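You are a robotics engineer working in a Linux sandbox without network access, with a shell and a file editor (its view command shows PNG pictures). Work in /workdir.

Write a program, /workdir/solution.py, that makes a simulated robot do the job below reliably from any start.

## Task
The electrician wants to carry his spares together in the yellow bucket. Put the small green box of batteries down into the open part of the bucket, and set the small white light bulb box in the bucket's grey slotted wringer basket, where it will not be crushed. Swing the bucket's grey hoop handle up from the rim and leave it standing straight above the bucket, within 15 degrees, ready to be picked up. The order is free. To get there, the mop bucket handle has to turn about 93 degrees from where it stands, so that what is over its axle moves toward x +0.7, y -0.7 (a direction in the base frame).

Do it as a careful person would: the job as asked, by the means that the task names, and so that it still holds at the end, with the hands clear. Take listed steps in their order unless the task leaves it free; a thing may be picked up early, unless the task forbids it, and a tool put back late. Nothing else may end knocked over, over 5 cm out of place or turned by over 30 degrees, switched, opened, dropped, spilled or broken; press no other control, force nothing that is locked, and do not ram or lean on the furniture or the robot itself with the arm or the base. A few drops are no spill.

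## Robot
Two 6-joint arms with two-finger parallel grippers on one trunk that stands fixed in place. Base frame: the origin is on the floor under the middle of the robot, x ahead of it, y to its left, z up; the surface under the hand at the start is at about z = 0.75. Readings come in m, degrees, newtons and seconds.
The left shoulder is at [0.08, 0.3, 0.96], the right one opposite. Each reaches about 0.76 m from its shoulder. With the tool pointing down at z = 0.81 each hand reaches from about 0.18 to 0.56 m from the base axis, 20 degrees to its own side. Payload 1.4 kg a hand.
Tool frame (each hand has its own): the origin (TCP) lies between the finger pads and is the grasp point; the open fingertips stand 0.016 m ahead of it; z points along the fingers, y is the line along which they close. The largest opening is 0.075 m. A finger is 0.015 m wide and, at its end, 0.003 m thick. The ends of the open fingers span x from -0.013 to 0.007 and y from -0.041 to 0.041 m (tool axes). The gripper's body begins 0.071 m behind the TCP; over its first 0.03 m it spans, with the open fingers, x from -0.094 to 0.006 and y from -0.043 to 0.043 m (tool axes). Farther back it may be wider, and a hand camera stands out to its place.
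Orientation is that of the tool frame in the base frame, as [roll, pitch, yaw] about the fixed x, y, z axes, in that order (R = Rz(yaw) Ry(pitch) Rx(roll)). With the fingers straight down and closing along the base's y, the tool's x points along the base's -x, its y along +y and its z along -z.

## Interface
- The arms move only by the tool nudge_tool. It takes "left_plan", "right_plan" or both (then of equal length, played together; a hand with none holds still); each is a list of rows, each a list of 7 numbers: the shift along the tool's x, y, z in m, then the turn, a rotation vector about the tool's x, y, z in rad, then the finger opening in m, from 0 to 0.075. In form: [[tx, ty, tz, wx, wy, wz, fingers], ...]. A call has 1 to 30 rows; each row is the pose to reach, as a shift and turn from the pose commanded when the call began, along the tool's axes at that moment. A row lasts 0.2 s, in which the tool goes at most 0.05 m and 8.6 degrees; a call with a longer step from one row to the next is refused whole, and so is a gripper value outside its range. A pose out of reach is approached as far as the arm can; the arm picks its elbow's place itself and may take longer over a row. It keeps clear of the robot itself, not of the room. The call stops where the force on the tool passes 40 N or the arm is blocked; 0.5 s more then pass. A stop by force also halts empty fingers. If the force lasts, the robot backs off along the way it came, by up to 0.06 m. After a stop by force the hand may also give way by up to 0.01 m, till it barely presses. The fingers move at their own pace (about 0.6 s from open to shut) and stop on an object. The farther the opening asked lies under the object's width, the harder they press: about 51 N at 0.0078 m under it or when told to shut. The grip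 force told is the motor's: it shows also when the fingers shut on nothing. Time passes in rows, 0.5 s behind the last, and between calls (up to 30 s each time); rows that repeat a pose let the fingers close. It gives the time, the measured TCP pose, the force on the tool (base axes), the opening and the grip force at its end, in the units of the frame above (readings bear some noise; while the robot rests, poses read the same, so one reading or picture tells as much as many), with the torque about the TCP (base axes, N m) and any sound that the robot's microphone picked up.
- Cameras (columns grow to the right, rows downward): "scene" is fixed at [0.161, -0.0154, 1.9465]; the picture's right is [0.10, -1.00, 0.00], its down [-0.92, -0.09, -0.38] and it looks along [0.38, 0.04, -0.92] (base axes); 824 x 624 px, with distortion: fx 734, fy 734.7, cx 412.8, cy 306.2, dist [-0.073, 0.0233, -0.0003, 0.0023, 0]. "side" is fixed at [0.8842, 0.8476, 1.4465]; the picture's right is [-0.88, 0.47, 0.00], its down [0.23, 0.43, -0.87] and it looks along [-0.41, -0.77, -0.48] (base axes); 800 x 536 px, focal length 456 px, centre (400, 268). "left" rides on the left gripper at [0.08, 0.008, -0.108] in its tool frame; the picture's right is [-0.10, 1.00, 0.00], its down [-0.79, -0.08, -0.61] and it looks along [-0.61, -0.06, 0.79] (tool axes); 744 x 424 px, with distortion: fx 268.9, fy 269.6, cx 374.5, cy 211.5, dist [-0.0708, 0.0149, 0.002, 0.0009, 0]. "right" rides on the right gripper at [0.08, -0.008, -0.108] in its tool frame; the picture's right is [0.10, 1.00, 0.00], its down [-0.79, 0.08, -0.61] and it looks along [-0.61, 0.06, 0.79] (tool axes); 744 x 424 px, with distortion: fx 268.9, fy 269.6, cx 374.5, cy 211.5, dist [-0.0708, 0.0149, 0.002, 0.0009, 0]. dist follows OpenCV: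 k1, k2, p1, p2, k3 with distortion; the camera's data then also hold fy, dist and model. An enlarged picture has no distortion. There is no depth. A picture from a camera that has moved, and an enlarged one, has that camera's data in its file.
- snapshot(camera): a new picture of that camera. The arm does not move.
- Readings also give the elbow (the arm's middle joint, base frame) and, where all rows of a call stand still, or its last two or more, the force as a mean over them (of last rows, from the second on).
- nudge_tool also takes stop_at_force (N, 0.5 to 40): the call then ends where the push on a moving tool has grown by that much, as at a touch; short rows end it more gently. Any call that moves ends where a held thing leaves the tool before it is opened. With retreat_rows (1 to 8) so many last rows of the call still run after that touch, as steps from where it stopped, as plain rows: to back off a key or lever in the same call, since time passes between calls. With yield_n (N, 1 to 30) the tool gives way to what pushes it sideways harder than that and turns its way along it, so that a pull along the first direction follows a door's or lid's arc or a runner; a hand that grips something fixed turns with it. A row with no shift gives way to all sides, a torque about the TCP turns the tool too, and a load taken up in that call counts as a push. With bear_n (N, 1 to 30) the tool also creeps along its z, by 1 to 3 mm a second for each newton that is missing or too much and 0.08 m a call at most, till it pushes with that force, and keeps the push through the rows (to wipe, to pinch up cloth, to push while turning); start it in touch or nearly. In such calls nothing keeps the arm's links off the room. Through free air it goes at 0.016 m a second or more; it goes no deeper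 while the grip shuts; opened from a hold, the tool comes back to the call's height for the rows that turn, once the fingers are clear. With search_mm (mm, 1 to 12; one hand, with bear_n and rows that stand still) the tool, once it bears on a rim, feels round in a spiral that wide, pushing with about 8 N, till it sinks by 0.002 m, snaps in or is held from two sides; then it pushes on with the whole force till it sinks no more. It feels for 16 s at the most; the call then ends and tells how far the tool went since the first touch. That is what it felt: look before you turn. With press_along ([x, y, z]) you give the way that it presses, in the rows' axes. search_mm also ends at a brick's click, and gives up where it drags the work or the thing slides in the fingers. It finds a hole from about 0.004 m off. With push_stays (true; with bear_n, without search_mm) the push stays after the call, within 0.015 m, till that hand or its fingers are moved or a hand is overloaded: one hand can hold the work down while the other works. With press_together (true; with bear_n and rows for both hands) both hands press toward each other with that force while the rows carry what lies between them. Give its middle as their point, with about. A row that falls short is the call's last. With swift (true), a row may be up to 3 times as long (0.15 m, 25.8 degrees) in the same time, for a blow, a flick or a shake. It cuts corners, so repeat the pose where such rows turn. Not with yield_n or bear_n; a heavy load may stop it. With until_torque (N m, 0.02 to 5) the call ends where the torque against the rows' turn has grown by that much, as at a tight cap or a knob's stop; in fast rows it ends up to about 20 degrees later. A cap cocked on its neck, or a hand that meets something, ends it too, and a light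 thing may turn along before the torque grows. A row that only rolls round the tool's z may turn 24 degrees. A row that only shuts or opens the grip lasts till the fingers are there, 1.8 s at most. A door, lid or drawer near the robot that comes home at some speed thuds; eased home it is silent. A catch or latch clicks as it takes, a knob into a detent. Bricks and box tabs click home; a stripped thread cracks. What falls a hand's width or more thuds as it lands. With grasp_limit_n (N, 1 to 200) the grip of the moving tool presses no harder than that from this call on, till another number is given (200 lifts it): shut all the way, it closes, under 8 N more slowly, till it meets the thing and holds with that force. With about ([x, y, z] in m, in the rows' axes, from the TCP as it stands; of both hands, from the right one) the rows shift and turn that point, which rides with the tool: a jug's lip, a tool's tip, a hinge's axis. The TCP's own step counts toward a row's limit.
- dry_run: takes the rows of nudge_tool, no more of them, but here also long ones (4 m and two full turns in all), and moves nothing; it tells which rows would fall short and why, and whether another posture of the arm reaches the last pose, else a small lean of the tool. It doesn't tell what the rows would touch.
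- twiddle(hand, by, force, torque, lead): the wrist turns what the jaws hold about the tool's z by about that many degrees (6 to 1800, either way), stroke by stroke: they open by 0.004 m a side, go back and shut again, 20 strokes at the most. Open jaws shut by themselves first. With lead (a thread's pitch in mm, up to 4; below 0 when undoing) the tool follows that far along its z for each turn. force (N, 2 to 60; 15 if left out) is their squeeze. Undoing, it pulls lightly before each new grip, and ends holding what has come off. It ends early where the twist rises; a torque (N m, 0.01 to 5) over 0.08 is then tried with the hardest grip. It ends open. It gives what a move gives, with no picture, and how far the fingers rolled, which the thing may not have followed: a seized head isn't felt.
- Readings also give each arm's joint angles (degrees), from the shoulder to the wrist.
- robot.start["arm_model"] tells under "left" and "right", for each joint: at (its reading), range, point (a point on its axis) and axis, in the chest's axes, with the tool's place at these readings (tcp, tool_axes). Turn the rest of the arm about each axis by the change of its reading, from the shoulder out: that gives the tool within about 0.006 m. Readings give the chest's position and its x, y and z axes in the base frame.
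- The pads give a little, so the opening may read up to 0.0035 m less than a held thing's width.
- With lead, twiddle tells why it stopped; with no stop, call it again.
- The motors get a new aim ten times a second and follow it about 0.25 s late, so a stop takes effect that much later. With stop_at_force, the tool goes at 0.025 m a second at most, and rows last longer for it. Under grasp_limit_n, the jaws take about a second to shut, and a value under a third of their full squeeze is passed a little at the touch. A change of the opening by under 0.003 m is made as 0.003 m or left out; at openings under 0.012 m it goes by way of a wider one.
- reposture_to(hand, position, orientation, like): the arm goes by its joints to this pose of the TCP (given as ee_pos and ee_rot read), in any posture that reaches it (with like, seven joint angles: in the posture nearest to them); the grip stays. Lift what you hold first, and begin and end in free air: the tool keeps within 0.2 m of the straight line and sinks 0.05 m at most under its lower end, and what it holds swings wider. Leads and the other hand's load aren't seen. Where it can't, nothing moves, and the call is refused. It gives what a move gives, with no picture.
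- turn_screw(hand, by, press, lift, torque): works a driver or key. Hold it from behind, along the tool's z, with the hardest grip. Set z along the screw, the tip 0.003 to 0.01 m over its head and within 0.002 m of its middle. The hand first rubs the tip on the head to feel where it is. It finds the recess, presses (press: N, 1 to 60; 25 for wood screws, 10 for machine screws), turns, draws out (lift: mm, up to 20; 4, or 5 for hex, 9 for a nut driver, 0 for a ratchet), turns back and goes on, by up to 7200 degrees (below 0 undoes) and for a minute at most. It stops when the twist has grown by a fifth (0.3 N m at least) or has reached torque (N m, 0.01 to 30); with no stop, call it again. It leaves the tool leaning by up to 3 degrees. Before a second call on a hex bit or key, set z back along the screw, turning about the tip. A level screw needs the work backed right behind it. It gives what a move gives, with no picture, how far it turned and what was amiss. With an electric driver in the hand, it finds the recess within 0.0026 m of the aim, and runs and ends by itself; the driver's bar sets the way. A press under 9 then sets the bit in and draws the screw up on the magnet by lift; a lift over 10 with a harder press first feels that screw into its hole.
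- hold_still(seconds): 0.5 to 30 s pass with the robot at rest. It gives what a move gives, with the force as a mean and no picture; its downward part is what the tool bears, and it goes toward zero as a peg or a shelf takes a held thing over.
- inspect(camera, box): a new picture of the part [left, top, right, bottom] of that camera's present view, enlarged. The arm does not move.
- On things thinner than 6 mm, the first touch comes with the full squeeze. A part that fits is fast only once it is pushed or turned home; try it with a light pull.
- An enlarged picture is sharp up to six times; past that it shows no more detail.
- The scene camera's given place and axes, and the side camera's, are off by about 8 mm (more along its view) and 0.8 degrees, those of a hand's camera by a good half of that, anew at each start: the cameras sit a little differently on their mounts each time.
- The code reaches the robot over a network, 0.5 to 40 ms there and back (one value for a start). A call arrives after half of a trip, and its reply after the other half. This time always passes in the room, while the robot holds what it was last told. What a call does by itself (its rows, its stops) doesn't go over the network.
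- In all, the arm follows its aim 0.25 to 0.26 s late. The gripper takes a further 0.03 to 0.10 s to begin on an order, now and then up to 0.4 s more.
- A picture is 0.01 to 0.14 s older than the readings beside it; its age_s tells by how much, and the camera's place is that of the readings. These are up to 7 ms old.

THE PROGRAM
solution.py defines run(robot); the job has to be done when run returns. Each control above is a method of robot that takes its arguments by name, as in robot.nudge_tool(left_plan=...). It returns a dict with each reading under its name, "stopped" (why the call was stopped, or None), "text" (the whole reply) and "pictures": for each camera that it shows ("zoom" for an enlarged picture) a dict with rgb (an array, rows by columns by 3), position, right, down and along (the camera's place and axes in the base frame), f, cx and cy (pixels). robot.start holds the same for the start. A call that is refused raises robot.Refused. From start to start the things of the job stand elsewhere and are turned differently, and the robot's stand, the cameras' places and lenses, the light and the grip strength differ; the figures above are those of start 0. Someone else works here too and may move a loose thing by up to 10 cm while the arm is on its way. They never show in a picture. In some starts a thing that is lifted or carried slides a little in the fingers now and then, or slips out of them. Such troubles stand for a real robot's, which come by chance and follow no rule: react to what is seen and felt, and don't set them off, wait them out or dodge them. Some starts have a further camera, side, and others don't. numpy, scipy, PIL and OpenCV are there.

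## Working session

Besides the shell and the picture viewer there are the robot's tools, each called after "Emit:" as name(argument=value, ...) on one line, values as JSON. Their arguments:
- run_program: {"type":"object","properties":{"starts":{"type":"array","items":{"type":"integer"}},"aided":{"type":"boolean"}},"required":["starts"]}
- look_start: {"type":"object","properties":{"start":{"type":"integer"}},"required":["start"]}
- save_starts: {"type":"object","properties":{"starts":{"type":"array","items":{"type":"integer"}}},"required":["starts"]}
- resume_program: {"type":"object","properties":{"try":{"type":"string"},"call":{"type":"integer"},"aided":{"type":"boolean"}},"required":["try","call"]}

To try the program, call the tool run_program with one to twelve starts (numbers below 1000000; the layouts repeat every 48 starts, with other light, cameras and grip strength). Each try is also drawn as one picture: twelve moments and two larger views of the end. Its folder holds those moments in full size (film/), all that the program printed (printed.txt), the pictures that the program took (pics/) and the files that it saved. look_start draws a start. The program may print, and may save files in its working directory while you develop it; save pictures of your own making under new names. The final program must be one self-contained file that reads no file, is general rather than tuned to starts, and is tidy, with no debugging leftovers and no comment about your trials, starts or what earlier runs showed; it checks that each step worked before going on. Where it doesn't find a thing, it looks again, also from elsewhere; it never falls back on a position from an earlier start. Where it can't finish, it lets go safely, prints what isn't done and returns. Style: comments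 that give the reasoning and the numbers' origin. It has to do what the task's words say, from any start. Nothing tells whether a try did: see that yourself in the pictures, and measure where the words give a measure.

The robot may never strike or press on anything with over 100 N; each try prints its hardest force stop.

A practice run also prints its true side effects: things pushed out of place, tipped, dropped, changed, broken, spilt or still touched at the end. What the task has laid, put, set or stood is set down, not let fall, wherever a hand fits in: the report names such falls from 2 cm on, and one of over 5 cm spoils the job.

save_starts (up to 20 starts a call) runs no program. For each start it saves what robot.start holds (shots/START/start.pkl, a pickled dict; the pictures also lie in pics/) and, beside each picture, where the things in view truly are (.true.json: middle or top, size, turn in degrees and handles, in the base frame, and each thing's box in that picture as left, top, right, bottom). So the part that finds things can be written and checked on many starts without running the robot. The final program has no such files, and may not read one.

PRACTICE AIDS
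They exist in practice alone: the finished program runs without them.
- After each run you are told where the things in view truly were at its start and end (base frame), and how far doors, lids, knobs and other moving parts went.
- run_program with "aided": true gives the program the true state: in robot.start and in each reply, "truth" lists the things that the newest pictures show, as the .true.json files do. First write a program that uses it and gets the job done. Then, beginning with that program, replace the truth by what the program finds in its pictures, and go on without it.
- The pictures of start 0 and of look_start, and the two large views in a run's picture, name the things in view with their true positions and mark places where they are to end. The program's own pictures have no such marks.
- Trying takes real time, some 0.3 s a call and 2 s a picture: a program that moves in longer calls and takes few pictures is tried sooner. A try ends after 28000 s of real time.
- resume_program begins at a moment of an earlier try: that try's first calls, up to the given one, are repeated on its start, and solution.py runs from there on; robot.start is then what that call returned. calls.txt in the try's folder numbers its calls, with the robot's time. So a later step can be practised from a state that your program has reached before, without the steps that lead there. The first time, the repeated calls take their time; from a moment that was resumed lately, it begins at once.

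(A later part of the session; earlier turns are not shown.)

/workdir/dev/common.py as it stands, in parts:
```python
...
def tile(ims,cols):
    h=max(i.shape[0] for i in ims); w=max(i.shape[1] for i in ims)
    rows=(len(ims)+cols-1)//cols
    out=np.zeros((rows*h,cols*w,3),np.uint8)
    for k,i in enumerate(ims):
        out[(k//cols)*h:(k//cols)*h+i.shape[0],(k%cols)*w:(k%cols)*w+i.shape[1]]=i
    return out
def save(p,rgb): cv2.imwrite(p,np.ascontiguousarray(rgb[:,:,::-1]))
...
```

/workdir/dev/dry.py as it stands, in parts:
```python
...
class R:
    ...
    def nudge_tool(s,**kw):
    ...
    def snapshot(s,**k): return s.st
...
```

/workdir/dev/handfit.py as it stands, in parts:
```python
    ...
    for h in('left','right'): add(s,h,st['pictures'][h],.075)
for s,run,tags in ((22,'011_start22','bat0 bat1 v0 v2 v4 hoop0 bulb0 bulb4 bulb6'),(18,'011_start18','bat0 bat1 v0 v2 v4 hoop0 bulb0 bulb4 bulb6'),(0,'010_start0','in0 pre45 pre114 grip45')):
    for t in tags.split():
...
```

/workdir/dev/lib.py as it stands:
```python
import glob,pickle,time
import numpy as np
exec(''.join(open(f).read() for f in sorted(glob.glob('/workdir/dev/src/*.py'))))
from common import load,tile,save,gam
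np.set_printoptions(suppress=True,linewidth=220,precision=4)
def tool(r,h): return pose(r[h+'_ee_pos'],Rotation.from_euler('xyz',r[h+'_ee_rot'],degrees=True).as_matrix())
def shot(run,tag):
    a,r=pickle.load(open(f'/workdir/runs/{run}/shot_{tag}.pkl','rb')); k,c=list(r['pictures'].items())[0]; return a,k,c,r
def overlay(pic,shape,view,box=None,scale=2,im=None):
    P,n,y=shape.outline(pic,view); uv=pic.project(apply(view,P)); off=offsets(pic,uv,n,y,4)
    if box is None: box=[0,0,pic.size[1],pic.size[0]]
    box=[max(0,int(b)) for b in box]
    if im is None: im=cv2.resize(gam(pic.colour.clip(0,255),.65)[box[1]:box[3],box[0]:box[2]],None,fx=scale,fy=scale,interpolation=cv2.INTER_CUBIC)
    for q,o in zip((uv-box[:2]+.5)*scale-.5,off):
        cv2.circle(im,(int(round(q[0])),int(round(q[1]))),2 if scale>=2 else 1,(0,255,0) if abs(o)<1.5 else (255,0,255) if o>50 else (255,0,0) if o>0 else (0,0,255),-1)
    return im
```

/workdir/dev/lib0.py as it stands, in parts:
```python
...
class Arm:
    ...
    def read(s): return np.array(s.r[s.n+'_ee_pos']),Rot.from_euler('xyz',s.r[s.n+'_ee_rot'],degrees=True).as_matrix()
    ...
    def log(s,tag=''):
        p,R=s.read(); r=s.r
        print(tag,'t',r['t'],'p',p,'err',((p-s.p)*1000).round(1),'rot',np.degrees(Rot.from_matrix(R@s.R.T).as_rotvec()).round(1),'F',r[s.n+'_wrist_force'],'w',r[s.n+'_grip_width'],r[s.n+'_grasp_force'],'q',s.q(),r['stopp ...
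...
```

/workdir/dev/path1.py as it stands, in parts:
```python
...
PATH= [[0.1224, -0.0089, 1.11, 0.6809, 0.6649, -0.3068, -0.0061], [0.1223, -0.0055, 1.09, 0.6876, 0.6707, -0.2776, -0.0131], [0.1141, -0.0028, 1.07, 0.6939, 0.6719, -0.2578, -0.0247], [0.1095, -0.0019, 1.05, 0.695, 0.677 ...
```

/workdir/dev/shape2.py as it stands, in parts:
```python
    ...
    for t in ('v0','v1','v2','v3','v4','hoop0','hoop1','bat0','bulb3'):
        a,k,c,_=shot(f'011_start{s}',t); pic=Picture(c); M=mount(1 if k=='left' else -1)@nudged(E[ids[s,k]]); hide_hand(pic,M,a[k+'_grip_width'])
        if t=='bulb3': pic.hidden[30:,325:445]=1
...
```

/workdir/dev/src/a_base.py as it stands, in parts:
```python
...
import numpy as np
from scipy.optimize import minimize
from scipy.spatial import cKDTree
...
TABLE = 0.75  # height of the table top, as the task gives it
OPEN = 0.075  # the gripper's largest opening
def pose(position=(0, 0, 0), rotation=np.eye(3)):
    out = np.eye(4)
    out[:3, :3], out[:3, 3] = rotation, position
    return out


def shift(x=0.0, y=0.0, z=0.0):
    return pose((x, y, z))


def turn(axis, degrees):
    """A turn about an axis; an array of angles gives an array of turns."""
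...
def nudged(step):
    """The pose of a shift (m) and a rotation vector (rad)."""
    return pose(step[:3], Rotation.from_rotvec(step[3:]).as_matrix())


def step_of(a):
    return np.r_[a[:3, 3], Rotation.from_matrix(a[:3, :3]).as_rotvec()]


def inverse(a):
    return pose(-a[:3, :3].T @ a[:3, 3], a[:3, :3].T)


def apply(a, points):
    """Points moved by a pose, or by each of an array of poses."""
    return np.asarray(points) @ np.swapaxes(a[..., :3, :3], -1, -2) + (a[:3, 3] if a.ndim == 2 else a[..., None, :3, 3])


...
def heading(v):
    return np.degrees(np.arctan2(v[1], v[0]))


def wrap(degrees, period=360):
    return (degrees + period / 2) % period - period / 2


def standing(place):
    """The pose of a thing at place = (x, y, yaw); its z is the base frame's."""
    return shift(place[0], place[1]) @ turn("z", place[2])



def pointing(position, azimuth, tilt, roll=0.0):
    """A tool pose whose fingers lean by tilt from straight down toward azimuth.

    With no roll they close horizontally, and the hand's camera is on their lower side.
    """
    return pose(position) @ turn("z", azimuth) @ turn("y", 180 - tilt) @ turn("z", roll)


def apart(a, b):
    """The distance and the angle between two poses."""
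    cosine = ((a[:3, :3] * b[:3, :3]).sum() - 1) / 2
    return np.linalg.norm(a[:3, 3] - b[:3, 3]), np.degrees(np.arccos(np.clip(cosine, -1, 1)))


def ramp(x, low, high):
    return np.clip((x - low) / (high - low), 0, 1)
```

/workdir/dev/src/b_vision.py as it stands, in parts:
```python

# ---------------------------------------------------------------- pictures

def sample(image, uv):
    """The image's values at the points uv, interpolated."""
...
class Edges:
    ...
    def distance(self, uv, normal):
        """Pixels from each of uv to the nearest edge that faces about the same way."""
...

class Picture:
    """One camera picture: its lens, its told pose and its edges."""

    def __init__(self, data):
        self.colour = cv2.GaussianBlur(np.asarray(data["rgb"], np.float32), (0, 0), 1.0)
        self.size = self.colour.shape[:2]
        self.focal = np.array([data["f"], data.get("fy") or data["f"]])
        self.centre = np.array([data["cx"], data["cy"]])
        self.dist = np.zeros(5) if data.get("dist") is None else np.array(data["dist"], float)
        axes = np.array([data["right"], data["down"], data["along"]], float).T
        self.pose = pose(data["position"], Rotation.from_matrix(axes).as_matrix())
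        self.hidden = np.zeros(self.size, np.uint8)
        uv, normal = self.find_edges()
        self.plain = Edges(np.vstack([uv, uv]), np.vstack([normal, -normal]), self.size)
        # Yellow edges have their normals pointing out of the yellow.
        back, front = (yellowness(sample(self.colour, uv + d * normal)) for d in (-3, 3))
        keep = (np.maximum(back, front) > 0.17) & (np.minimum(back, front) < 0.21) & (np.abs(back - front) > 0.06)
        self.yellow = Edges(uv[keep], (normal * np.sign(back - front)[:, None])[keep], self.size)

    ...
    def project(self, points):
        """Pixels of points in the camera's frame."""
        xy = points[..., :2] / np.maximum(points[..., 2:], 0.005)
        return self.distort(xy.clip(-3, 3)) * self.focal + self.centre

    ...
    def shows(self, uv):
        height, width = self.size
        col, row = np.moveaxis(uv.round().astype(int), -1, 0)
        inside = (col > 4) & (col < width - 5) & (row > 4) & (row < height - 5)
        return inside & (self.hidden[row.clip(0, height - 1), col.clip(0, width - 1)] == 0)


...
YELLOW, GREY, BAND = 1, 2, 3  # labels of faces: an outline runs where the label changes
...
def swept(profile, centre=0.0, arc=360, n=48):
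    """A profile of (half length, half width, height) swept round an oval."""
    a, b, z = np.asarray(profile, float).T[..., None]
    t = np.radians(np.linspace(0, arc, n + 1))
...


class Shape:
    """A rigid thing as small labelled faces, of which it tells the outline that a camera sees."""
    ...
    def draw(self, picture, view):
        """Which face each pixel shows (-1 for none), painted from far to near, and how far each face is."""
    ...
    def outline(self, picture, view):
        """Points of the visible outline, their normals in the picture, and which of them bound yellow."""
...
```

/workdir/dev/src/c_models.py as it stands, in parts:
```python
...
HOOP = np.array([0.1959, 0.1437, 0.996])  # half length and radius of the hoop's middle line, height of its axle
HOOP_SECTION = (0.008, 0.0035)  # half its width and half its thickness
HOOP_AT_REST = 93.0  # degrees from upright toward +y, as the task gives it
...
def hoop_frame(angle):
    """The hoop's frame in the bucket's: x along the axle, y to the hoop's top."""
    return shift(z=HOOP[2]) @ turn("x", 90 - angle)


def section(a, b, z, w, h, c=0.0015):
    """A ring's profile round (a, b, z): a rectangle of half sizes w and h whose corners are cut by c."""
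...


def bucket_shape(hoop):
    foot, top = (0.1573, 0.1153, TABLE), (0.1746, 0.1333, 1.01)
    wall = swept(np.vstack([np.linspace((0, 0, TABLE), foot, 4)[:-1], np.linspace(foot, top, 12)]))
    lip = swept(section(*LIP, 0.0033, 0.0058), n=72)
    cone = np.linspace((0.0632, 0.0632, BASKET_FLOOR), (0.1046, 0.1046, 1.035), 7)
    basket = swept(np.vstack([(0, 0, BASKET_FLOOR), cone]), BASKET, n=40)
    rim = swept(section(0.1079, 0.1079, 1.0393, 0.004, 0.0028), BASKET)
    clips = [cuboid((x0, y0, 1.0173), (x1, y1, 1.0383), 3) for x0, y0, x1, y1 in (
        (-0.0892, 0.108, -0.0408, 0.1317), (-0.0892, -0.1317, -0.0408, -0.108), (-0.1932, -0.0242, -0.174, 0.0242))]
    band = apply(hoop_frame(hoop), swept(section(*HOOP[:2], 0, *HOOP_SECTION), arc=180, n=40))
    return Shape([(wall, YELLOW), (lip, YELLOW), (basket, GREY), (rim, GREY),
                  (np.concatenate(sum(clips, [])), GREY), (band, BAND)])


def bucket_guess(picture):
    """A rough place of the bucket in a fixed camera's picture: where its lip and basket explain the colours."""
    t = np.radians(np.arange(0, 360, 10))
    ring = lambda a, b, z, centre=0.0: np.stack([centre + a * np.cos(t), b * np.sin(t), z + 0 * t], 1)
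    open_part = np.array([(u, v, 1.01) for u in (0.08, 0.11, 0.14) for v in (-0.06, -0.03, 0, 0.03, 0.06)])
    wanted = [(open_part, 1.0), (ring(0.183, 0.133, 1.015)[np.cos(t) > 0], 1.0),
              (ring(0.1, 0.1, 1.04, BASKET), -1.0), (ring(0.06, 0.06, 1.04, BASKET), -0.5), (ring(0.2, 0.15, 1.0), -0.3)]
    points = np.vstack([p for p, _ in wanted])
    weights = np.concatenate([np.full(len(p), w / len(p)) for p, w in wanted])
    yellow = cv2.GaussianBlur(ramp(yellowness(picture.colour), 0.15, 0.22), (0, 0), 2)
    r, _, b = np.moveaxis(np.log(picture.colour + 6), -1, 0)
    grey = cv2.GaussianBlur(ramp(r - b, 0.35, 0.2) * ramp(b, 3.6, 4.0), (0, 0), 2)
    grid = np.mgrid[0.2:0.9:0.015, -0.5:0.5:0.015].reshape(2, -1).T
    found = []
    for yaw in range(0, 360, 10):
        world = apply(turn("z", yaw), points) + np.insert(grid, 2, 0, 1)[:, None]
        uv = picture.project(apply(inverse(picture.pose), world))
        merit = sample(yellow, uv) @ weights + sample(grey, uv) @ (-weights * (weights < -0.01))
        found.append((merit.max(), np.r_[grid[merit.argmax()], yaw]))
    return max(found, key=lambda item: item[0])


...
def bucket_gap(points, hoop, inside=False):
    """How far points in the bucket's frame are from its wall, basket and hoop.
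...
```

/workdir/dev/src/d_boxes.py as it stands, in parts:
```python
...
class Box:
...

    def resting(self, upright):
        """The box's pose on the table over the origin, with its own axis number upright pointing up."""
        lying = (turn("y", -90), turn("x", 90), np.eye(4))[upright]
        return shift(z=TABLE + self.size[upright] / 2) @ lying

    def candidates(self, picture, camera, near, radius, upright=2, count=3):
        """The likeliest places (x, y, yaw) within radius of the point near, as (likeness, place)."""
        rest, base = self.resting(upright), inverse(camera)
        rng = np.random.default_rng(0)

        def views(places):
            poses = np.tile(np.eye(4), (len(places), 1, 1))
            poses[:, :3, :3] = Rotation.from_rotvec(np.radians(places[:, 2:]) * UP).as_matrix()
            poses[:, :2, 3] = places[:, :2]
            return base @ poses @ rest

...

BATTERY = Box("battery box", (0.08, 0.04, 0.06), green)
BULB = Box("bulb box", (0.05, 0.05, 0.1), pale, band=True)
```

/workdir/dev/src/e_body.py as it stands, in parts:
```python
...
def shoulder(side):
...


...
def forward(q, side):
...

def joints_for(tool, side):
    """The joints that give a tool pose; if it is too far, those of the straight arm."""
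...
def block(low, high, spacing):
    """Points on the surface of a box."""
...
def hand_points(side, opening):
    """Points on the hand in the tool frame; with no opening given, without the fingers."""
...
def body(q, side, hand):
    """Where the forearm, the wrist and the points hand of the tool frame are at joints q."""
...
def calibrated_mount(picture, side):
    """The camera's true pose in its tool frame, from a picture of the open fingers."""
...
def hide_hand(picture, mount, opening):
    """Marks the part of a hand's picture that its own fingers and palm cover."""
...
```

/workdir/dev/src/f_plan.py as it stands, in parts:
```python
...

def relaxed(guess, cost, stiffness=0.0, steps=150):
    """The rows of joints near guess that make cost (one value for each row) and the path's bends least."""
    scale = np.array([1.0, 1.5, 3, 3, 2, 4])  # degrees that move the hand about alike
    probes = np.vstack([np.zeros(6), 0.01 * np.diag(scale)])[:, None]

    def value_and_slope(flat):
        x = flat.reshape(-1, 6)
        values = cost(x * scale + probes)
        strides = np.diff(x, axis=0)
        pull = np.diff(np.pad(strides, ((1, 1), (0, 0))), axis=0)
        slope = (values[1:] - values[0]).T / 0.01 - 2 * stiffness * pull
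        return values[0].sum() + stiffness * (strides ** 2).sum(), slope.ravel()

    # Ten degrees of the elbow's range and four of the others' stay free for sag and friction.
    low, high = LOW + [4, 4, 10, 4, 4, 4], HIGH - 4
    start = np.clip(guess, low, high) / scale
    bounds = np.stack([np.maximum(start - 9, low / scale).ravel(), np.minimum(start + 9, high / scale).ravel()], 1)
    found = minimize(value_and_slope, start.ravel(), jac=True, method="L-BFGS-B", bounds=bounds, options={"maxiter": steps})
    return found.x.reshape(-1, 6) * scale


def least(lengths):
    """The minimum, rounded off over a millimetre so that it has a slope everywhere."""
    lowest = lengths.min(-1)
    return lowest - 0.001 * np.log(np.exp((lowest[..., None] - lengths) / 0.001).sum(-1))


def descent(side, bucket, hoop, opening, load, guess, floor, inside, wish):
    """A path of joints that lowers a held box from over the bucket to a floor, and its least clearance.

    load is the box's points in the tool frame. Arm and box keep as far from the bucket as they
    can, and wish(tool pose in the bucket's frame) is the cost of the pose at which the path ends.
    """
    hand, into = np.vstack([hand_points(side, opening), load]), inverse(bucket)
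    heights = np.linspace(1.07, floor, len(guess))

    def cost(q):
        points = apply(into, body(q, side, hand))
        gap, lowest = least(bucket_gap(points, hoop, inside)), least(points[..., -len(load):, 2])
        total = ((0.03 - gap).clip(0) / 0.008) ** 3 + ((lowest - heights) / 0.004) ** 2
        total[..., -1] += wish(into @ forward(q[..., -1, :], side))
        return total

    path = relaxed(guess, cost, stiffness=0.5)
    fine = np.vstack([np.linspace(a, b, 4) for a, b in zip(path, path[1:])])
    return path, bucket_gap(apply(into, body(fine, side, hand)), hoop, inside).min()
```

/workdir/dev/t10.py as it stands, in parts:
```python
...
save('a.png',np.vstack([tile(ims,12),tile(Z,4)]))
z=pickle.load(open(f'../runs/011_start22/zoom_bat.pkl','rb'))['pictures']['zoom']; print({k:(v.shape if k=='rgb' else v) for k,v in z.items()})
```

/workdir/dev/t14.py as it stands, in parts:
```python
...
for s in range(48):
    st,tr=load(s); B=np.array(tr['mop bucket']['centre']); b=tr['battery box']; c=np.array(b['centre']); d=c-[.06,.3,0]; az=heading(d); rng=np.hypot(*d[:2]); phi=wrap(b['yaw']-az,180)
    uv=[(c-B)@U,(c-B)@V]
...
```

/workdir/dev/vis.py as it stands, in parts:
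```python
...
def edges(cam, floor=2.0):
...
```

```bash
cd /workdir/dev; cat > t16.py <<'EOF'
from lib import *
import sys
exec(open('path1.py').read())
def held(tg,back=.022,up=.012): return inverse(pointing([-back,0,up],0,tg))
def names(n):
    o=[]
    for k,P in (('sleeve',SLEEVE),('m5',MOTORS[:len(MOTORS)-50]),('m4',MOTORS[-50:]),('plate',PALM[:-60]),('barrel',PALM[-60:]),('cam',CAMERA),('finger',np.zeros(12))): o+=[k]*len(P)
    return o+['box']*n
def place(rng,rel,az=-27): return np.r_[shoulder(1)[:2]+rng*np.array([np.cos(np.radians(az)),np.sin(np.radians(az))]),az+rel]
def plan(B,guess,H,verbose=False,w=.048):
    load=apply(H,block(-BATTERY.size/2,BATTERY.size/2,.03)); bucket=standing(B)
    wish=lambda T:((.035-(T@H)[...,0,3]).clip(0)/.01)**2
    path,c=descent(1,bucket,93,w,load,guess,BUCKET_FLOOR,True,wish)
    if verbose:
        N=names(len(load))
        for q in path:
            T=inverse(bucket)@forward(q,1); P=apply(inverse(bucket),body(q,1,np.vstack([hand_points(1,w),load]))); g=bucket_gap(P,93,True)
            print(q.round(),T[:3,3].round(3),T[:3,2].round(2),T[:3,0].round(2),{k:round(min(x for x,n in zip(g,N) if n==k)*1e3) for k in dict.fromkeys(N) if min(x for x,n in zip(g,N) if n==k)<.02},'low %.3f'%P[:,2].min())
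    return path,c
def transfer(path,B0,B1):
    T=standing(B1)@inverse(standing(B0))@forward(path,1); q=np.array([joints_for(t,1) for t in T])
    return relaxed(q,lambda q:(((forward(q,1)-T)[...,:3,:]*[.1,.1,.1,1]/.01)**2).sum((-1,-2)),steps=40)
if __name__=='__main__':
    B=place(.58,134); H=held(60)
    Q=np.array([joints_for(standing(B)@pose(p[:3],Rotation.from_quat(p[3:]).as_matrix()),1) for p in PATH]); 
    Q=np.array([np.interp(np.linspace(-1,14,24),np.arange(15),c) for c in Q.T]).T
    for k in range(3): t0=time.time(); Q,c=plan(B,Q,H,k==2); print(c,time.time()-t0)
    pickle.dump((B,Q),open('t16.pkl','wb'))
    for rng in (.52,.55,.58,.61,.63,.65):
        o=[]
        for rel in (118,126,134,142,150):
            B1=place(rng,rel); p,c=plan(B1,transfer(Q,B,B1),H); p,c2=plan(B1,p,H); o.append('%d: %.1f %.1f'%(rel,c*1e3,c2*1e3))
        print(rng,o,flush=True)
EOF
timeout 570 python t16.py
```

```text
0.004522055122156944 1.1327481269836426
0.004522055122156944 0.126939058303833
[10. 35. 32. 71. 76. 35.] [ 0.123 -0.002  1.136] [-0.5  -0.48 -0.72] [-0.18  0.87 -0.46] {} low 1.070
[10. 36. 32. 72. 76. 34.] [ 0.124 -0.001  1.124] [-0.49 -0.46 -0.74] [-0.17  0.89 -0.43] {} low 1.056
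[10. 37. 32. 73. 77. 34.] [0.124 0.    1.112] [-0.48 -0.43 -0.77] [-0.16  0.9  -0.4 ] {} low 1.043
[10. 38. 32. 74. 77. 34.] [0.125 0.001 1.1  ] [-0.46 -0.4  -0.79] [-0.15  0.91 -0.38] {} low 1.029
[10. 39. 32. 75. 76. 34.] [0.122 0.002 1.087] [-0.45 -0.37 -0.81] [-0.14  0.93 -0.35] {} low 1.015
[10. 41. 32. 76. 76. 34.] [0.118 0.004 1.074] [-0.44 -0.34 -0.83] [-0.12  0.94 -0.32] {} low 1.001
[11. 42. 32. 76. 76. 34.] [0.113 0.006 1.061] [-0.44 -0.31 -0.84] [-0.11  0.95 -0.29] {} low 0.988
[11. 44. 32. 77. 76. 34.] [0.108 0.008 1.048] [-0.43 -0.28 -0.86] [-0.1   0.96 -0.26] {} low 0.974
[12. 45. 32. 77. 75. 34.] [0.103 0.011 1.035] [-0.42 -0.25 -0.87] [-0.08  0.97 -0.23] {} low 0.960
[13. 47. 32. 77. 75. 34.] [0.097 0.014 1.022] [-0.42 -0.21 -0.88] [-0.07  0.98 -0.2 ] {} low 0.946
[13. 49. 32. 77. 75. 34.] [0.09  0.016 1.01 ] [-0.42 -0.19 -0.89] [-0.06  0.98 -0.18] {} low 0.934
[14. 51. 32. 76. 73. 35.] [0.08  0.018 0.995] [-0.43 -0.15 -0.89] [-0.05  0.99 -0.15] {'finger': 19} low 0.919
[15. 52. 33. 79. 70. 35.] [0.072 0.041 0.981] [-0.43 -0.04 -0.9 ] [-0.    1.   -0.05] {'plate': 17, 'finger': 16} low 0.905
[15. 54. 32. 79. 69. 35.] [0.07  0.043 0.969] [-0.43 -0.   -0.9 ] [ 0.  1. -0.] {'plate': 15, 'finger': 15, 'box': 18} low 0.893
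[15. 56. 33. 79. 66. 37.] [0.062 0.048 0.95 ] [-0.44  0.06 -0.9 ] [-0.02  1.    0.08] {'plate': 14, 'finger': 17, 'box': 15} low 0.875
[15. 58. 33. 79. 66. 40.] [0.058 0.05  0.938] [-0.44  0.08 -0.9 ] [-0.06  0.99  0.12] {'plate': 15, 'cam': 16, 'finger': 15, 'box': 15} low 0.864
[16. 60. 33. 79. 66. 47.] [0.054 0.053 0.926] [-0.41  0.12 -0.9 ] [-0.18  0.96  0.21] {'plate': 13, 'cam': 13, 'finger': 13, 'box': 13} low 0.852
[16. 62. 34. 81. 65. 58.] [0.049 0.057 0.912] [-0.38  0.17 -0.91] [-0.35  0.88  0.31] {'m5': 19, 'plate': 11, 'cam': 11, 'finger': 10, 'box': 11} low 0.840
[16. 64. 35. 81. 66. 72.] [0.04  0.061 0.89 ] [-0.35  0.22 -0.91] [-0.55  0.74  0.39] {'m5': 10, 'plate': 9, 'barrel': 19, 'cam': 9, 'finger': 9, 'box': 12} low 0.821
[17. 65. 36. 80. 66. 75.] [0.037 0.062 0.876] [-0.34  0.23 -0.91] [-0.59  0.7   0.4 ] {'m5': 12, 'plate': 10, 'barrel': 17, 'cam': 12, 'finger': 10, 'box': 12} low 0.808
[17. 66. 37. 78. 66. 78.] [0.033 0.061 0.862] [-0.33  0.23 -0.92] [-0.62  0.68  0.39] {'m5': 13, 'm4': 18, 'plate': 12, 'barrel': 18, 'cam': 13, 'finger': 11, 'box': 13} low 0.794
[17. 67. 38. 76. 67. 79.] [0.031 0.059 0.849] [-0.32  0.22 -0.92] [-0.64  0.66  0.38] {'m5': 13, 'm4': 13, 'plate': 13, 'cam': 14, 'finger': 13, 'box': 15} low 0.781
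[18. 67. 38. 74. 69. 79.] [0.032 0.054 0.839] [-0.3   0.2  -0.93] [-0.65  0.67  0.35] {'m5': 14, 'm4': 13, 'plate': 13, 'cam': 14, 'finger': 13, 'box': 18} low 0.769
[18. 69. 40. 73. 69. 79.] [0.033 0.059 0.823] [-0.29  0.22 -0.93] [-0.65  0.67  0.36] {'sleeve': 10, 'm5': 13, 'm4': 9, 'plate': 11, 'cam': 12, 'finger': 13, 'box': 13} low 0.754
0.004522055122156944 0.13716769218444824
0.52 ['118: 2.4 2.6', '126: 3.2 3.1', '134: 4.9 4.9', '142: 5.3 5.5', '150: 5.7 5.7']
0.55 ['118: 1.1 1.2', '126: 4.2 4.2', '134: 4.8 5.0', '142: 5.4 5.4', '150: 5.9 5.8']
0.58 ['118: 0.5 0.6', '126: 1.0 0.9', '134: 4.5 4.5', '142: 5.8 5.5', '150: 5.6 5.8']
0.61 ['118: 1.3 1.3', '126: 1.8 2.1', '134: 1.3 1.3', '142: 3.7 4.0', '150: 5.3 4.1']
0.63 ['118: -5.5 -5.5', '126: -2.4 -2.5', '134: 2.0 2.0', '142: 1.4 1.4', '150: 1.6 1.6']
0.65 ['118: -7.6 -7.8', '126: -5.5 -5.4', '134: -2.8 -2.8', '142: 2.0 1.9', '150: 2.1 2.1']
```

```bash
cd /workdir/dev; python - <<'EOF'
s=open('src/f_plan.py').read()
a=s.index('def relaxed'); b=s.index('def least')
s=s[:a]+'''def blend(count, fine):
    """The matrix that interpolates count rows to a path with fine steps from each to the next."""
    at = np.linspace(0, count - 1, (count - 1) * fine + 1)
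    return (1 - np.abs(at[:, None] - np.arange(count))).clip(0)


def optimised(guess, cost, fine=1, stiffness=0.0):
    """The rows of joints near guess for which the cost along their path, and its length, are least.

    cost gives one value for each pose of the path, whatever the other poses are.
    """
    scale = np.array([1.0, 1.5, 3, 3, 2, 4])  # degrees that move the hand about alike
    probes = np.vstack([np.zeros(6), 0.01 * np.diag(scale)])[:, None]
    between = blend(len(guess), fine)

    def value_and_slope(flat):
        x = flat.reshape(-1, 6)
        values = cost(between @ x * scale + probes) / fine
        strides = np.diff(x, axis=0)
        pull = np.diff(np.pad(strides, ((1, 1), (0, 0))), axis=0)
        slope = between.T @ (values[1:] - values[0]).T / 0.01 - 2 * stiffness * pull
        return values[0].sum() + stiffness * (strides ** 2).sum(), slope.ravel()

    # Ten degrees of the elbow's range and four of the others' stay free for sag and friction.
    low, high = (LOW + [4, 4, 10, 4, 4, 4]) / scale, (HIGH - 4) / scale
    start = np.clip(guess / scale, low, high)
    bounds = np.stack([np.maximum(start - 9, low).ravel(), np.minimum(start + 9, high).ravel()], 1)
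    found = minimize(value_and_slope, start.ravel(), jac=True, method="L-BFGS-B", bounds=bounds, options={"maxiter": 80})
    return found.x.reshape(-1, 6) * scale


'''+s[b:]
s=s.replace('np.linspace(1.07, floor, len(guess))','np.linspace(1.07, floor, 5 * len(guess) - 4)')
s=s.replace('''    path = relaxed(guess, cost, stiffness=0.5)
    fine = np.vstack([np.linspace(a, b, 4) for a, b in zip(path, path[1:])])
    return path, bucket_gap(apply(into, body(fine, side, hand)), hoop, inside).min()''','''    path = optimised(guess, cost, fine=5, stiffness=0.1)
    return path, bucket_gap(apply(into, body(blend(len(path), 10) @ path, side, hand)), hoop, inside).min()''').replace('+= wish(','+= 5 * wish(')
open('src/f_plan.py','w').write(s)
s=open('t16.py').read()
s=s.replace('relaxed(','optimised(').replace(',steps=40','').replace('14,24)','14,13)').replace('place(.58,134)','place(.58,142)')
s=s[:s.index("    for rng in")]+'''
    for tg,back,up in ((60,.022,.012),(50,.022,.012),(70,.022,.012),(60,.028,.012),(60,.022,.02),(60,.022,0),(90,.022,0)):
        p,c=plan(B,Q,held(tg,back,up)); p,c2=plan(B,p,held(tg,back,up),w=.04); print(tg,back,up,'%.1f %.1f'%(c*1e3,c2*1e3),flush=True)
    for rng in (.55,.58,.61,.63):
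        o=[]
        for rel in (126,134,142,150,158):
            B1=place(rng,rel); p,c=plan(B1,transfer(Q,B,B1),H);  o.append('%d: %.1f'%(rel,c*1e3))
        print(rng,o,flush=True)
'''
open('t16.py','w').write(s)
EOF
OMP_NUM_THREADS=1 timeout 570 python t16.py
```

```text
0.00818557597605629 1.9717559814453125
0.00818557597605703 0.3496861457824707
[12. 33. 32. 74. 83. 40.] [ 0.121 -0.003  1.138] [-0.49 -0.44 -0.75] [-0.12  0.89 -0.45] {} low 1.070
[12. 35. 32. 76. 83. 39.] [ 0.123 -0.003  1.115] [-0.45 -0.4  -0.8 ] [-0.09  0.91 -0.4 ] {} low 1.044
[13. 38. 33. 77. 83. 39.] [ 0.121 -0.002  1.09 ] [-0.42 -0.35 -0.84] [-0.07  0.93 -0.35] {} low 1.017
[13. 40. 34. 78. 82. 39.] [0.116 0.002 1.066] [-0.4  -0.29 -0.87] [-0.05  0.95 -0.3 ] {} low 0.991
[14. 42. 36. 77. 81. 41.] [0.107 0.008 1.041] [-0.38 -0.23 -0.9 ] [-0.04  0.97 -0.23] {} low 0.965
[14. 44. 37. 78. 80. 43.] [0.101 0.015 1.015] [-0.35 -0.16 -0.92] [-0.06  0.99 -0.15] {} low 0.938
[17. 47. 39. 77. 77. 43.] [0.078 0.037 0.991] [-0.37 -0.07 -0.93] [ 0.01  1.   -0.07] {'finger': 16} low 0.914
[16. 50. 42. 75. 71. 43.] [0.073 0.047 0.963] [-0.39  0.05 -0.92] [0.02 1.   0.04] {'plate': 12, 'finger': 15, 'box': 13} low 0.887
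[16. 54. 42. 73. 66. 47.] [0.058 0.049 0.933] [-0.42  0.13 -0.9 ] [-0.02  0.99  0.16] {'plate': 15, 'cam': 15, 'finger': 16, 'box': 15} low 0.858
[16. 59. 42. 76. 64. 69.] [0.049 0.058 0.904] [-0.37  0.25 -0.9 ] [-0.38  0.84  0.39] {'m5': 15, 'plate': 9, 'barrel': 18, 'cam': 11, 'finger': 10, 'box': 12} low 0.835
[17. 62. 43. 75. 66. 81.] [0.04  0.06  0.872] [-0.31  0.27 -0.91] [-0.55  0.73  0.41] {'m5': 14, 'plate': 11, 'barrel': 15, 'cam': 14, 'finger': 11, 'box': 12} low 0.805
[18. 64. 44. 71. 67. 83.] [0.035 0.056 0.848] [-0.3   0.25 -0.92] [-0.58  0.72  0.38] {'m5': 15, 'm4': 14, 'plate': 13, 'barrel': 19, 'cam': 15, 'finger': 14, 'box': 15} low 0.780
[18. 64. 45. 67. 73. 83.] [0.037 0.04  0.83 ] [-0.26  0.15 -0.95] [-0.6   0.75  0.28] {'m5': 16, 'm4': 12, 'plate': 13, 'cam': 14, 'finger': 16} low 0.758
0.00818557597605703 0.3484203815460205
60 0.022 0.012 8.2 9.7
50 0.022 0.012 7.7 9.4
70 0.022 0.012 8.6 10.1
60 0.028 0.012 7.6 9.3
60 0.022 0.02 7.5 9.3
60 0.022 0 8.9 10.2
90 0.022 0 7.6 9.4
0.55 ['126: 5.4', '134: 6.7', '142: 8.1', '150: 9.1', '158: 3.9']
0.58 ['126: 4.9', '134: 6.9', '142: 8.2', '150: 9.2', '158: 3.4']
0.61 ['126: 2.4', '134: 5.3', '142: 7.7', '150: 7.8', '158: 2.6']
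0.63 ['126: -0.2', '134: 2.8', '142: 5.5', '150: 5.9', '158: 2.1']
```

```bash
cd /workdir/dev; python - <<'EOF'
s=open('src/b_vision.py').read()
s=s.replace('''class Picture:
    """One camera picture: its lens, its told pose and its edges."""

    def __init__(self, data):
''','''def told_pose(data):
    axes = np.array([data["right"], data["down"], data["along"]], float).T
    return pose(data["position"], Rotation.from_matrix(axes).as_matrix())


class Picture:
    """One camera picture: its lens and its edges. camera(unknowns) is the pose that it was taken from."""

    def __init__(self, data, camera=None):
        self.camera = camera
''').replace('''        axes = np.array([data["right"], data["down"], data["along"]], float).T
        self.pose = pose(data["position"], Rotation.from_matrix(axes).as_matrix())
''','')
open('src/b_vision.py','w').write(s)
s=open('src/c_models.py').read()
s=s.replace('''def bucket_guess(picture):
    """A rough place of the bucket in a fixed camera's picture: where its lip and basket explain the colours."""''','''def bucket_guess(picture, camera):
    """A rough place of the bucket in a picture from above: where its lip and basket explain the colours."""''').replace('inverse(picture.pose)','inverse(camera)').replace('return max(found, key=lambda item: item[0])','return max(found, key=lambda item: item[0])[1]')
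s=s.replace('''    r, _, b = np.moveaxis(np.log(picture.colour + 6), -1, 0)
    grey = cv2.GaussianBlur(ramp(r - b, 0.35, 0.2) * ramp(b, 3.6, 4.0), (0, 0), 2)
''','''    basket = cv2.GaussianBlur(grey(picture.colour), (0, 0), 2)
''').replace('sample(grey, uv)','sample(basket, uv)')
s=s.replace('''def bucket_guess(''','''def grey(colour):
    r, _, b = np.moveaxis(np.log(colour + 6), -1, 0)
    return ramp(r - b, 0.35, 0.2) * ramp(b, 3.6, 4.0)


def hoop_angle(picture, view):
    """The angle at which the hoop of a bucket at pose view before the camera shows as a grey band between edges."""
    band = Shape([(hoop_faces(), BAND)])
    t = np.radians(np.arange(15, 166, 3))
    middle = np.stack([HOOP[0] * np.cos(t), HOOP[1] * np.sin(t), 0 * t], 1)

    def merit(angle):
        at = view @ hoop_frame(angle)
        points, normal, _ = band.outline(picture, at)
        far = picture.plain.distance(picture.project(apply(at, points)), normal)
        tint = grey(sample(picture.colour, picture.project(apply(at, middle)))).mean()
        return (1 / (1 + (far / 2) ** 2)).sum() / (len(far) + 20) * (0.5 + tint)

    return max(np.arange(-HOOP_AT_REST, HOOP_AT_REST + 1, 1.5), key=merit)


def bucket_guess(''')
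s=s.replace('''    band = apply(hoop_frame(hoop), swept(section(*HOOP[:2], 0, *HOOP_SECTION), arc=180, n=40))
''','').replace('(band, BAND)])\n\n\ndef grey','(apply(hoop_frame(hoop), hoop_faces()), BAND)])\n\n\ndef grey')
s=s.replace('''def bucket_shape(''','''def hoop_faces():
    return swept(section(*HOOP[:2], 0, *HOOP_SECTION), arc=180, n=40)


def bucket_shape(''')
open('src/c_models.py','w').write(s)
s=open('src/d_boxes.py').read()
a=s.index('    def resting'); b=s.index('BATTERY = ')
s=s[:a]+'''    def candidates(self, picture, camera, near, radius, floor=TABLE):
        """The likeliest poses of the box on a floor within radius of the point near, as (likeness, pose)."""
        # It may have fallen over, but that is less likely than that it stands.
        rests = [(1.0, np.eye(4)), (0.85, turn("x", 90))] + [(0.85, turn("y", -90))] * (not self.band)
        found = [(odds * likeness, at) for odds, rest in rests for likeness, at in self.resting(
            picture, camera, near, radius, shift(z=floor + np.abs(rest[2, :3]) @ self.size / 2) @ rest)]
        return sorted(found, key=lambda item: -item[0])

    def resting(self, picture, camera, near, radius, rest):
        """The likeliest poses that come from the pose rest by sliding and turning: from a grid, then refined."""
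        base, rng = inverse(camera), np.random.default_rng(0)

        def poses(places):
            out = turn("z", places[:, 2])
            out[:, :2, 3] = places[:, :2]
            return out @ rest

        grid = near[:2] + np.mgrid[-radius:radius:0.008, -radius:radius:0.008].reshape(2, -1).T
        middles = apply(base, np.insert(grid, 2, rest[2, 3], 1))
        uv = picture.project(middles)
        tint = cv2.blur(self.colour(picture.colour), (7, 7))
        keep = picture.shows(uv) & (middles[:, 2] > 0.05) & (np.linalg.norm(grid - near[:2], axis=1) < radius)
        keep &= sample(tint, uv) > 0.15
        if not keep.any():
            return []
        pixel = np.median(np.linalg.norm(middles[keep], axis=1)) / picture.focal[0]
        period = 180 if not self.band else 90 if rest[2, 2] > 0.5 else 360
        places = np.array([(x, y, yaw) for x, y in grid[keep] for yaw in range(0, period, 15)])
        merit = np.concatenate([self.likeness(picture, base @ poses(part), max(2, 0.004 / pixel))
                                for part in np.array_split(places, len(places) // 2000 + 1)])
        found = []
        for _ in range(8):
            if merit.max() <= 0:
                break
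            best = places[merit.argmax()]
            alike = np.abs(wrap(places[:, 2] - best[2], period)) < 40
            merit[alike & (np.linalg.norm(places[:, :2] - best[:2], axis=1) < 0.02)] = 0
            for scatter in (1.0, 0.5, 0.2):
                trials = np.vstack([best, best + scatter * rng.normal(size=(150, 3)) * [0.004, 0.004, 6]])
                likeness = self.likeness(picture, base @ poses(trials), max(1.2, 0.002 / pixel))
                best = trials[likeness.argmax()]
            found.append((likeness.max(), standing(best) @ rest))
        return found

    def close_up(self, picture, camera, near, radius):
        """The box's pose in a hand's picture, or None. Its height is free, since the camera's is a little off."""
        spread = np.diag([0.005, 0.005, 0.004, 0.01, 0.01, 0.08]) ** 2
        fits = []
        for _, at in self.candidates(picture, camera, near, radius)[:3]:
            place, rest = pose(at[:3, 3]), pose(rotation=at[:3, :3])
            _, step, _ = fit(self, picture, lambda x: inverse(camera) @ place @ nudged(x) @ rest, np.zeros(6), spread, 1)
            at = place @ nudged(step) @ rest
            fits.append((self.likeness(picture, (inverse(camera) @ at)[None], 2.0)[0], at))
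        likeness, at = max(fits, key=lambda item: item[0], default=(0, None))
        return at if likeness > LIKE else None


LIKE = 0.42  # the boxes reach a likeness of 0.45 to 0.8, other things stay under 0.4
'''+s[b:]
open('src/d_boxes.py','w').write(s)
EOF
cat > src/g_scene.py <<'EOF'


# ---------------------------------------------------------------- what the robot knows

class Trouble(Exception):
    """A step has not come out as it should."""


class Scene:
    """One Gaussian belief about each arm's joint offsets, the scene camera's error and the bucket's place.

    The hands lie degrees from where they are read because each joint's zero is off. Every picture of
    the bucket tells of these offsets too, so after a few views a hand finds it within 2 mm or so.
    """
    PARTS = {"left": slice(0, 6), "right": slice(6, 12), "scene": slice(12, 18), "bucket": slice(18, 21)}
    # What the offsets do not explain of a camera's pose: 1.5 mm and 0.3 degrees, anew in each picture.
    VIEW_NOISE = np.diag([0.0015] * 3 + [0.005] * 3) ** 2

    def __init__(self):
        joints = [0.6, 0.6, 0.6, 2, 2, 2]  # degrees: some mm at the shoulder, and the task's 2 to 6 at the hand
        camera = [0.004, 0.004, 0.009, 0.007, 0.007, 0.007]  # the task's 8 mm and 0.8 degrees, shared among the axes
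        self.mean, self.cov = np.zeros(21), np.diag(joints + joints + camera + [1, 1, 180]) ** 2
        self.hoop = HOOP_AT_REST

    def __getitem__(self, part):
        return self.mean[self.PARTS[part]].copy()

    @property
    def bucket(self):
        return standing(self["bucket"])

    def loosen(self, part, spread):
        self.cov[self.PARTS[part], self.PARTS[part]] += np.diag(spread) ** 2

    def expect_bucket(self, place, spread):
        k = self.PARTS["bucket"]
        self.mean[k], self.cov[k], self.cov[:, k] = place, 0, 0
        self.loosen("bucket", spread)

    def fixed_picture(self, data):
        told = told_pose(data)
        return Picture(data, lambda x: told @ nudged(x[self.PARTS["scene"]]))

    def camera(self, picture):
        return picture.camera(self.mean)

    def measure_bucket(self, picture):
        """Learns from a picture of the bucket, and tells whether it shows the bucket about as believed."""
        def view_of(x):
            return inverse(picture.camera(x) @ nudged(x[-6:])) @ standing(x[self.PARTS["bucket"]])

        share, mean, cov = fit(bucket_shape(self.hoop), picture, view_of,
                               np.r_[self.mean, np.zeros(6)], block_diag(self.cov, self.VIEW_NOISE))
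        if share < 0.5:  # a true fit has 0.6 to 0.9 of its outline on edges
            return False
        self.mean, self.cov = mean[:-6], cov[:-6, :-6]
        return True

    def hide_bucket(self, picture):
        faces, _ = bucket_shape(self.hoop).draw(picture, inverse(self.camera(picture)) @ self.bucket)
        picture.hidden[faces >= 0] = 1
        return picture


# ---------------------------------------------------------------- an arm

def dense(path, side, pace):
    """A path of joints cut into steps of at most pace m, and of 170 degrees to the m."""
    out = [path[0]]
    for a, b in zip(path, path[1:]):
        tools = forward(np.linspace(a, b, 9), side)
        strides = np.array([apart(c, d) for c, d in zip(tools, tools[1:])]) / [pace, 170 * pace]
        out += list(np.linspace(a, b, int(8 * strides.max()) + 2)[1:])
    return np.array(out)


class Arm:
    """Moves one arm by its true joints, making up for its offsets, its friction and its sag."""
    FRICTION = np.array([0.25, 0.6, 0.5, 0.5, 0.3, 0.3])  # degrees by which a moving joint trails its aim

    def __init__(self, robot, name, scene):
        self.robot, self.name, self.scene, self.side = robot, name, scene, 1 if name == "left" else -1
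        self.mount = calibrated_mount(Picture(robot.start["pictures"][name]), self.side)
        self.opening, self.held_width = OPEN, None
        self.take(robot.start)
        self.aim, self.lead = self.read, np.zeros(6)

    def take(self, reply):
        rotation = Rotation.from_euler("xyz", reply[f"{self.name}_ee_rot"], degrees=True).as_matrix()
        self.read = joints_for(pose(reply[f"{self.name}_ee_pos"], rotation), self.side)
        self.width = reply[f"{self.name}_grip_width"]

    @property
    def joints(self):
        return self.read + self.scene[self.name]

    @property
    def tool(self):
        return forward(self.joints, self.side)

    @property
    def holding(self):
        return self.held_width is not None and abs(self.width - self.held_width) < 0.012

    def look(self):
        data = self.robot.snapshot(camera=self.name)["pictures"][self.name]
        read, part = self.read, Scene.PARTS[self.name]
        picture = Picture(data, lambda x: forward(read + x[part], self.side) @ self.mount)
        hide_hand(picture, self.mount, self.width)
        return picture

    def send(self, aims, **options):
        """Plays rows of joint aims; raises Trouble if the arm is stopped or loses what it holds."""
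        aims = dense([self.aim, *aims], self.side, 0.047)[1:]  # a row may be 0.05 m and 8.6 degrees
        for first in range(0, len(aims), 30):
            part, back = aims[first:first + 30], inverse(forward(self.aim, self.side))
            rows = [[*map(float, step_of(back @ tool)), float(self.opening)] for tool in forward(part, self.side)]
            reply = self.robot.nudge_tool(**{f"{self.name}_plan": rows}, **options)
            self.take(reply)
            self.aim = part[-1]
            if reply["stopped"] or "out of reach" in reply["text"]:
                self.aim, self.lead = self.read, np.zeros(6)  # the robot has given up the aim that was sent
            if self.held_width is not None and not self.holding:
                self.held_width = None
                raise Trouble(f"the {self.name} hand lost its hold")
            if reply["stopped"]:
                raise Trouble(f"the {self.name} arm was stopped: {reply['stopped']}")

    def follow(self, path, pace=0.035, bound=False):
        """Moves along a path of joints at pace m a row.

        The aims lead each joint by its friction, and make up for the sag that shows now. A hand
        that is bound to the bucket leaves the sag out, lest it strain ever harder against its hold.
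        """
        sag = 0 if bound else self.aim - self.read - self.lead
        path, aims = dense([self.joints, *path], self.side, pace), []
        for before, q in zip(path, path[1:]):
            self.lead = np.clip(self.lead + 8 * (q - before), -self.FRICTION, self.FRICTION)
            aims.append(np.clip(q - self.scene[self.name] + sag + self.lead, LOW, HIGH))
        self.send(aims)

    def line(self, *targets, pace=0.02, bound=False):
        """Moves the tool straight to each of the poses in turn."""
        path, start = [], self.tool
        for target in targets:
            far, angle = apart(start, target)
            count = int(max(far, angle / 170) / (0.95 * pace)) + 1
            step = step_of(inverse(start) @ target)
            path += [joints_for(start @ nudged(step * (k + 1) / count), self.side) for k in range(count)]
            start = target
        self.follow(path, pace, bound)

    def reach(self, target, within=0.003, pace=0.02):
        """Moves straight to a pose and trims what is left; tells by how much it is off in the end."""
        for _ in range(3):
            self.line(target, pace=pace)
            off = apart(self.tool, target)[0]
            if off < within or off > 0.015:  # so far off, the hand has met something
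                break
        return off

    def travel(self, goal):
        """Goes to the joints goal, crossing the table only above all that stands on it."""
        here, there = self.tool[:3, 3], forward(goal, self.side)[:3, 3]
        ends = [q for q, at in ((self.joints, here), (goal, there)) if at[2] < 1.11]
        self.follow([above(q, self.side) for q in ends] + [goal], 0.04 if self.held_width is None else 0.03)

    def relax(self):
        """Aims at where the arm is: it stops pushing, and sinks until what it holds is borne."""
        self.lead = np.zeros(6)
        self.send(np.linspace(self.aim, np.clip(self.read, LOW, HIGH), 4)[1:])

    def grip(self, force, narrowest, widest):
        """Shuts the fingers, and tells whether they hold a thing of the right width."""
        self.opening = 0.0
        self.send([self.aim], grasp_limit_n=force)
        self.held_width = self.width if narrowest < self.width < widest else None
        return self.holding

    def open(self, opening):
        self.opening, self.held_width = min(opening, OPEN), None
        self.send([self.aim])
EOF
python - <<'EOF'
s=open('/workdir/dev/src/a_base.py').read()
s=s.replace('from scipy.optimize','from scipy.linalg import block_diag\nfrom scipy.optimize')
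open('/workdir/dev/src/a_base.py','w').write(s)
EOF
cat > t18.py <<'EOF'
from lib import *
def hp(sc,a,c,h,M):
    sg=1 if h=='left' else -1; read=joints_for(tool(a,h),sg); part=Scene.PARTS[h]
    p=Picture(c,lambda x:forward(read+x[part],sg)@M); hide_hand(p,M,a[h+'_grip_width']); return p
_fit=fit
def fit(*a,**k):
    global last; r=_fit(*a,**k); last=r[0]; return r
ims=[]
for run,s in (('011_start22',22),('011_start18',18)):
    st,tr=load(s); sc=Scene(); M={h:calibrated_mount(Picture(st['pictures'][h]),sg) for h,sg in(('left',1),('right',-1))}
    pic=sc.fixed_picture(st['pictures']['scene']); sc.expect_bucket(bucket_guess(pic,sc.camera(pic)),(.02,.02,12)); print(sc.measure_bucket(pic),last,sc['bucket'],tr['mop bucket']['centre'])
    for t in ('v0','v3','v4'):
        a,k,c,r=shot(run,t); print(t,sc.measure_bucket(hp(sc,a,c,k,M[k])),'%.2f'%last,sc['bucket'],sc['left'].round(1))
    t0=time.time(); print('hoop',hoop_angle(pic,inverse(sc.camera(pic))@sc.bucket),time.time()-t0)
    sc.hide_bucket(pic)
    def rep(box,at):
        if at is None: return None
        T=tr[box.name]; k=np.abs(at[2,:3]).argmax(); return ((at[:3,3]-T['centre'])*1e3).round(1),round(wrap(heading(at[:3,0])-T['yaw'],90 if box.band else 180),1),k
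    for box,z,near in ((BATTERY,'bat',(.5,.25)),(BULB,'bul',(.45,-.25))):
        t0=time.time(); c=box.candidates(pic,sc.camera(pic),np.array(near),.42); print(box.name,'%.1fs'%(time.time()-t0),[(round(l,2),rep(box,at)) for l,at in c[:4]])
        zp=sc.fixed_picture(pickle.load(open(f'../runs/{run}/zoom_{z}.pkl','rb'))['pictures']['zoom']); t0=time.time()
        c=box.candidates(zp,sc.camera(zp),c[0][1][:3,3],.03); print('  zoom %.1fs'%(time.time()-t0),[(round(l,2),rep(box,at)) for l,at in c[:3]])
    for t in ('bulb4','bulb6'):
        a,k,c,r=shot(run,t); print(t,sc.measure_bucket(hp(sc,a,c,k,M[k])),'%.2f'%last,sc['bucket'],sc['right'].round(1))
    for t,box in (('bat0',BATTERY),('bat1',BATTERY),('bulb0',BULB),('bulb1',BULB)):
        a,k,c,r=shot(run,t); p=sc.hide_bucket(hp(sc,a,c,k,M[k])); t0=time.time(); near=np.array(tr[box.name]['centre'])+[.02,.02,0]
        cs=box.candidates(p,sc.camera(p),near,.13); at=box.close_up(p,sc.camera(p),near,.13)
        print(t,'%.1fs'%(time.time()-t0),[(round(l,2),rep(box,x)) for l,x in cs[:2]],'->',rep(box,at),at is not None and box.likeness(p,(inverse(sc.camera(p))@at)[None],2.))
        if at is None: at=cs[0][1]
        u=p.project(apply(inverse(sc.camera(p)),at[:3,3])); ims.append(overlay(p,box,inverse(sc.camera(p))@at,[u[0]-100,u[1]-90,u[0]+100,u[1]+90])[::-1,::-1])
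    for t in ('hoop0',):
        a,k,c,r=shot(run,t); print(t,sc.measure_bucket(hp(sc,a,c,k,M[k])),'%.2f'%last,sc['bucket'],sc['left'].round(1))
save('a.png',tile(ims,4))
EOF
OMP_NUM_THREADS=1 timeout 500 python t18.py
```

```text
Traceback (most recent call last):
  File "/workdir/dev/t18.py", line 11, in <module>
    pic=sc.fixed_picture(st['pictures']['scene']); sc.expect_bucket(bucket_guess(pic,sc.camera(pic)),(.02,.02,12)); print(sc.measure_bucket(pic),last,sc['bucket'],tr['mop bucket']['centre'])
                                                                                                                                                 ^^^^
NameError: name 'last' is not defined. Did you mean: 'least'?
```

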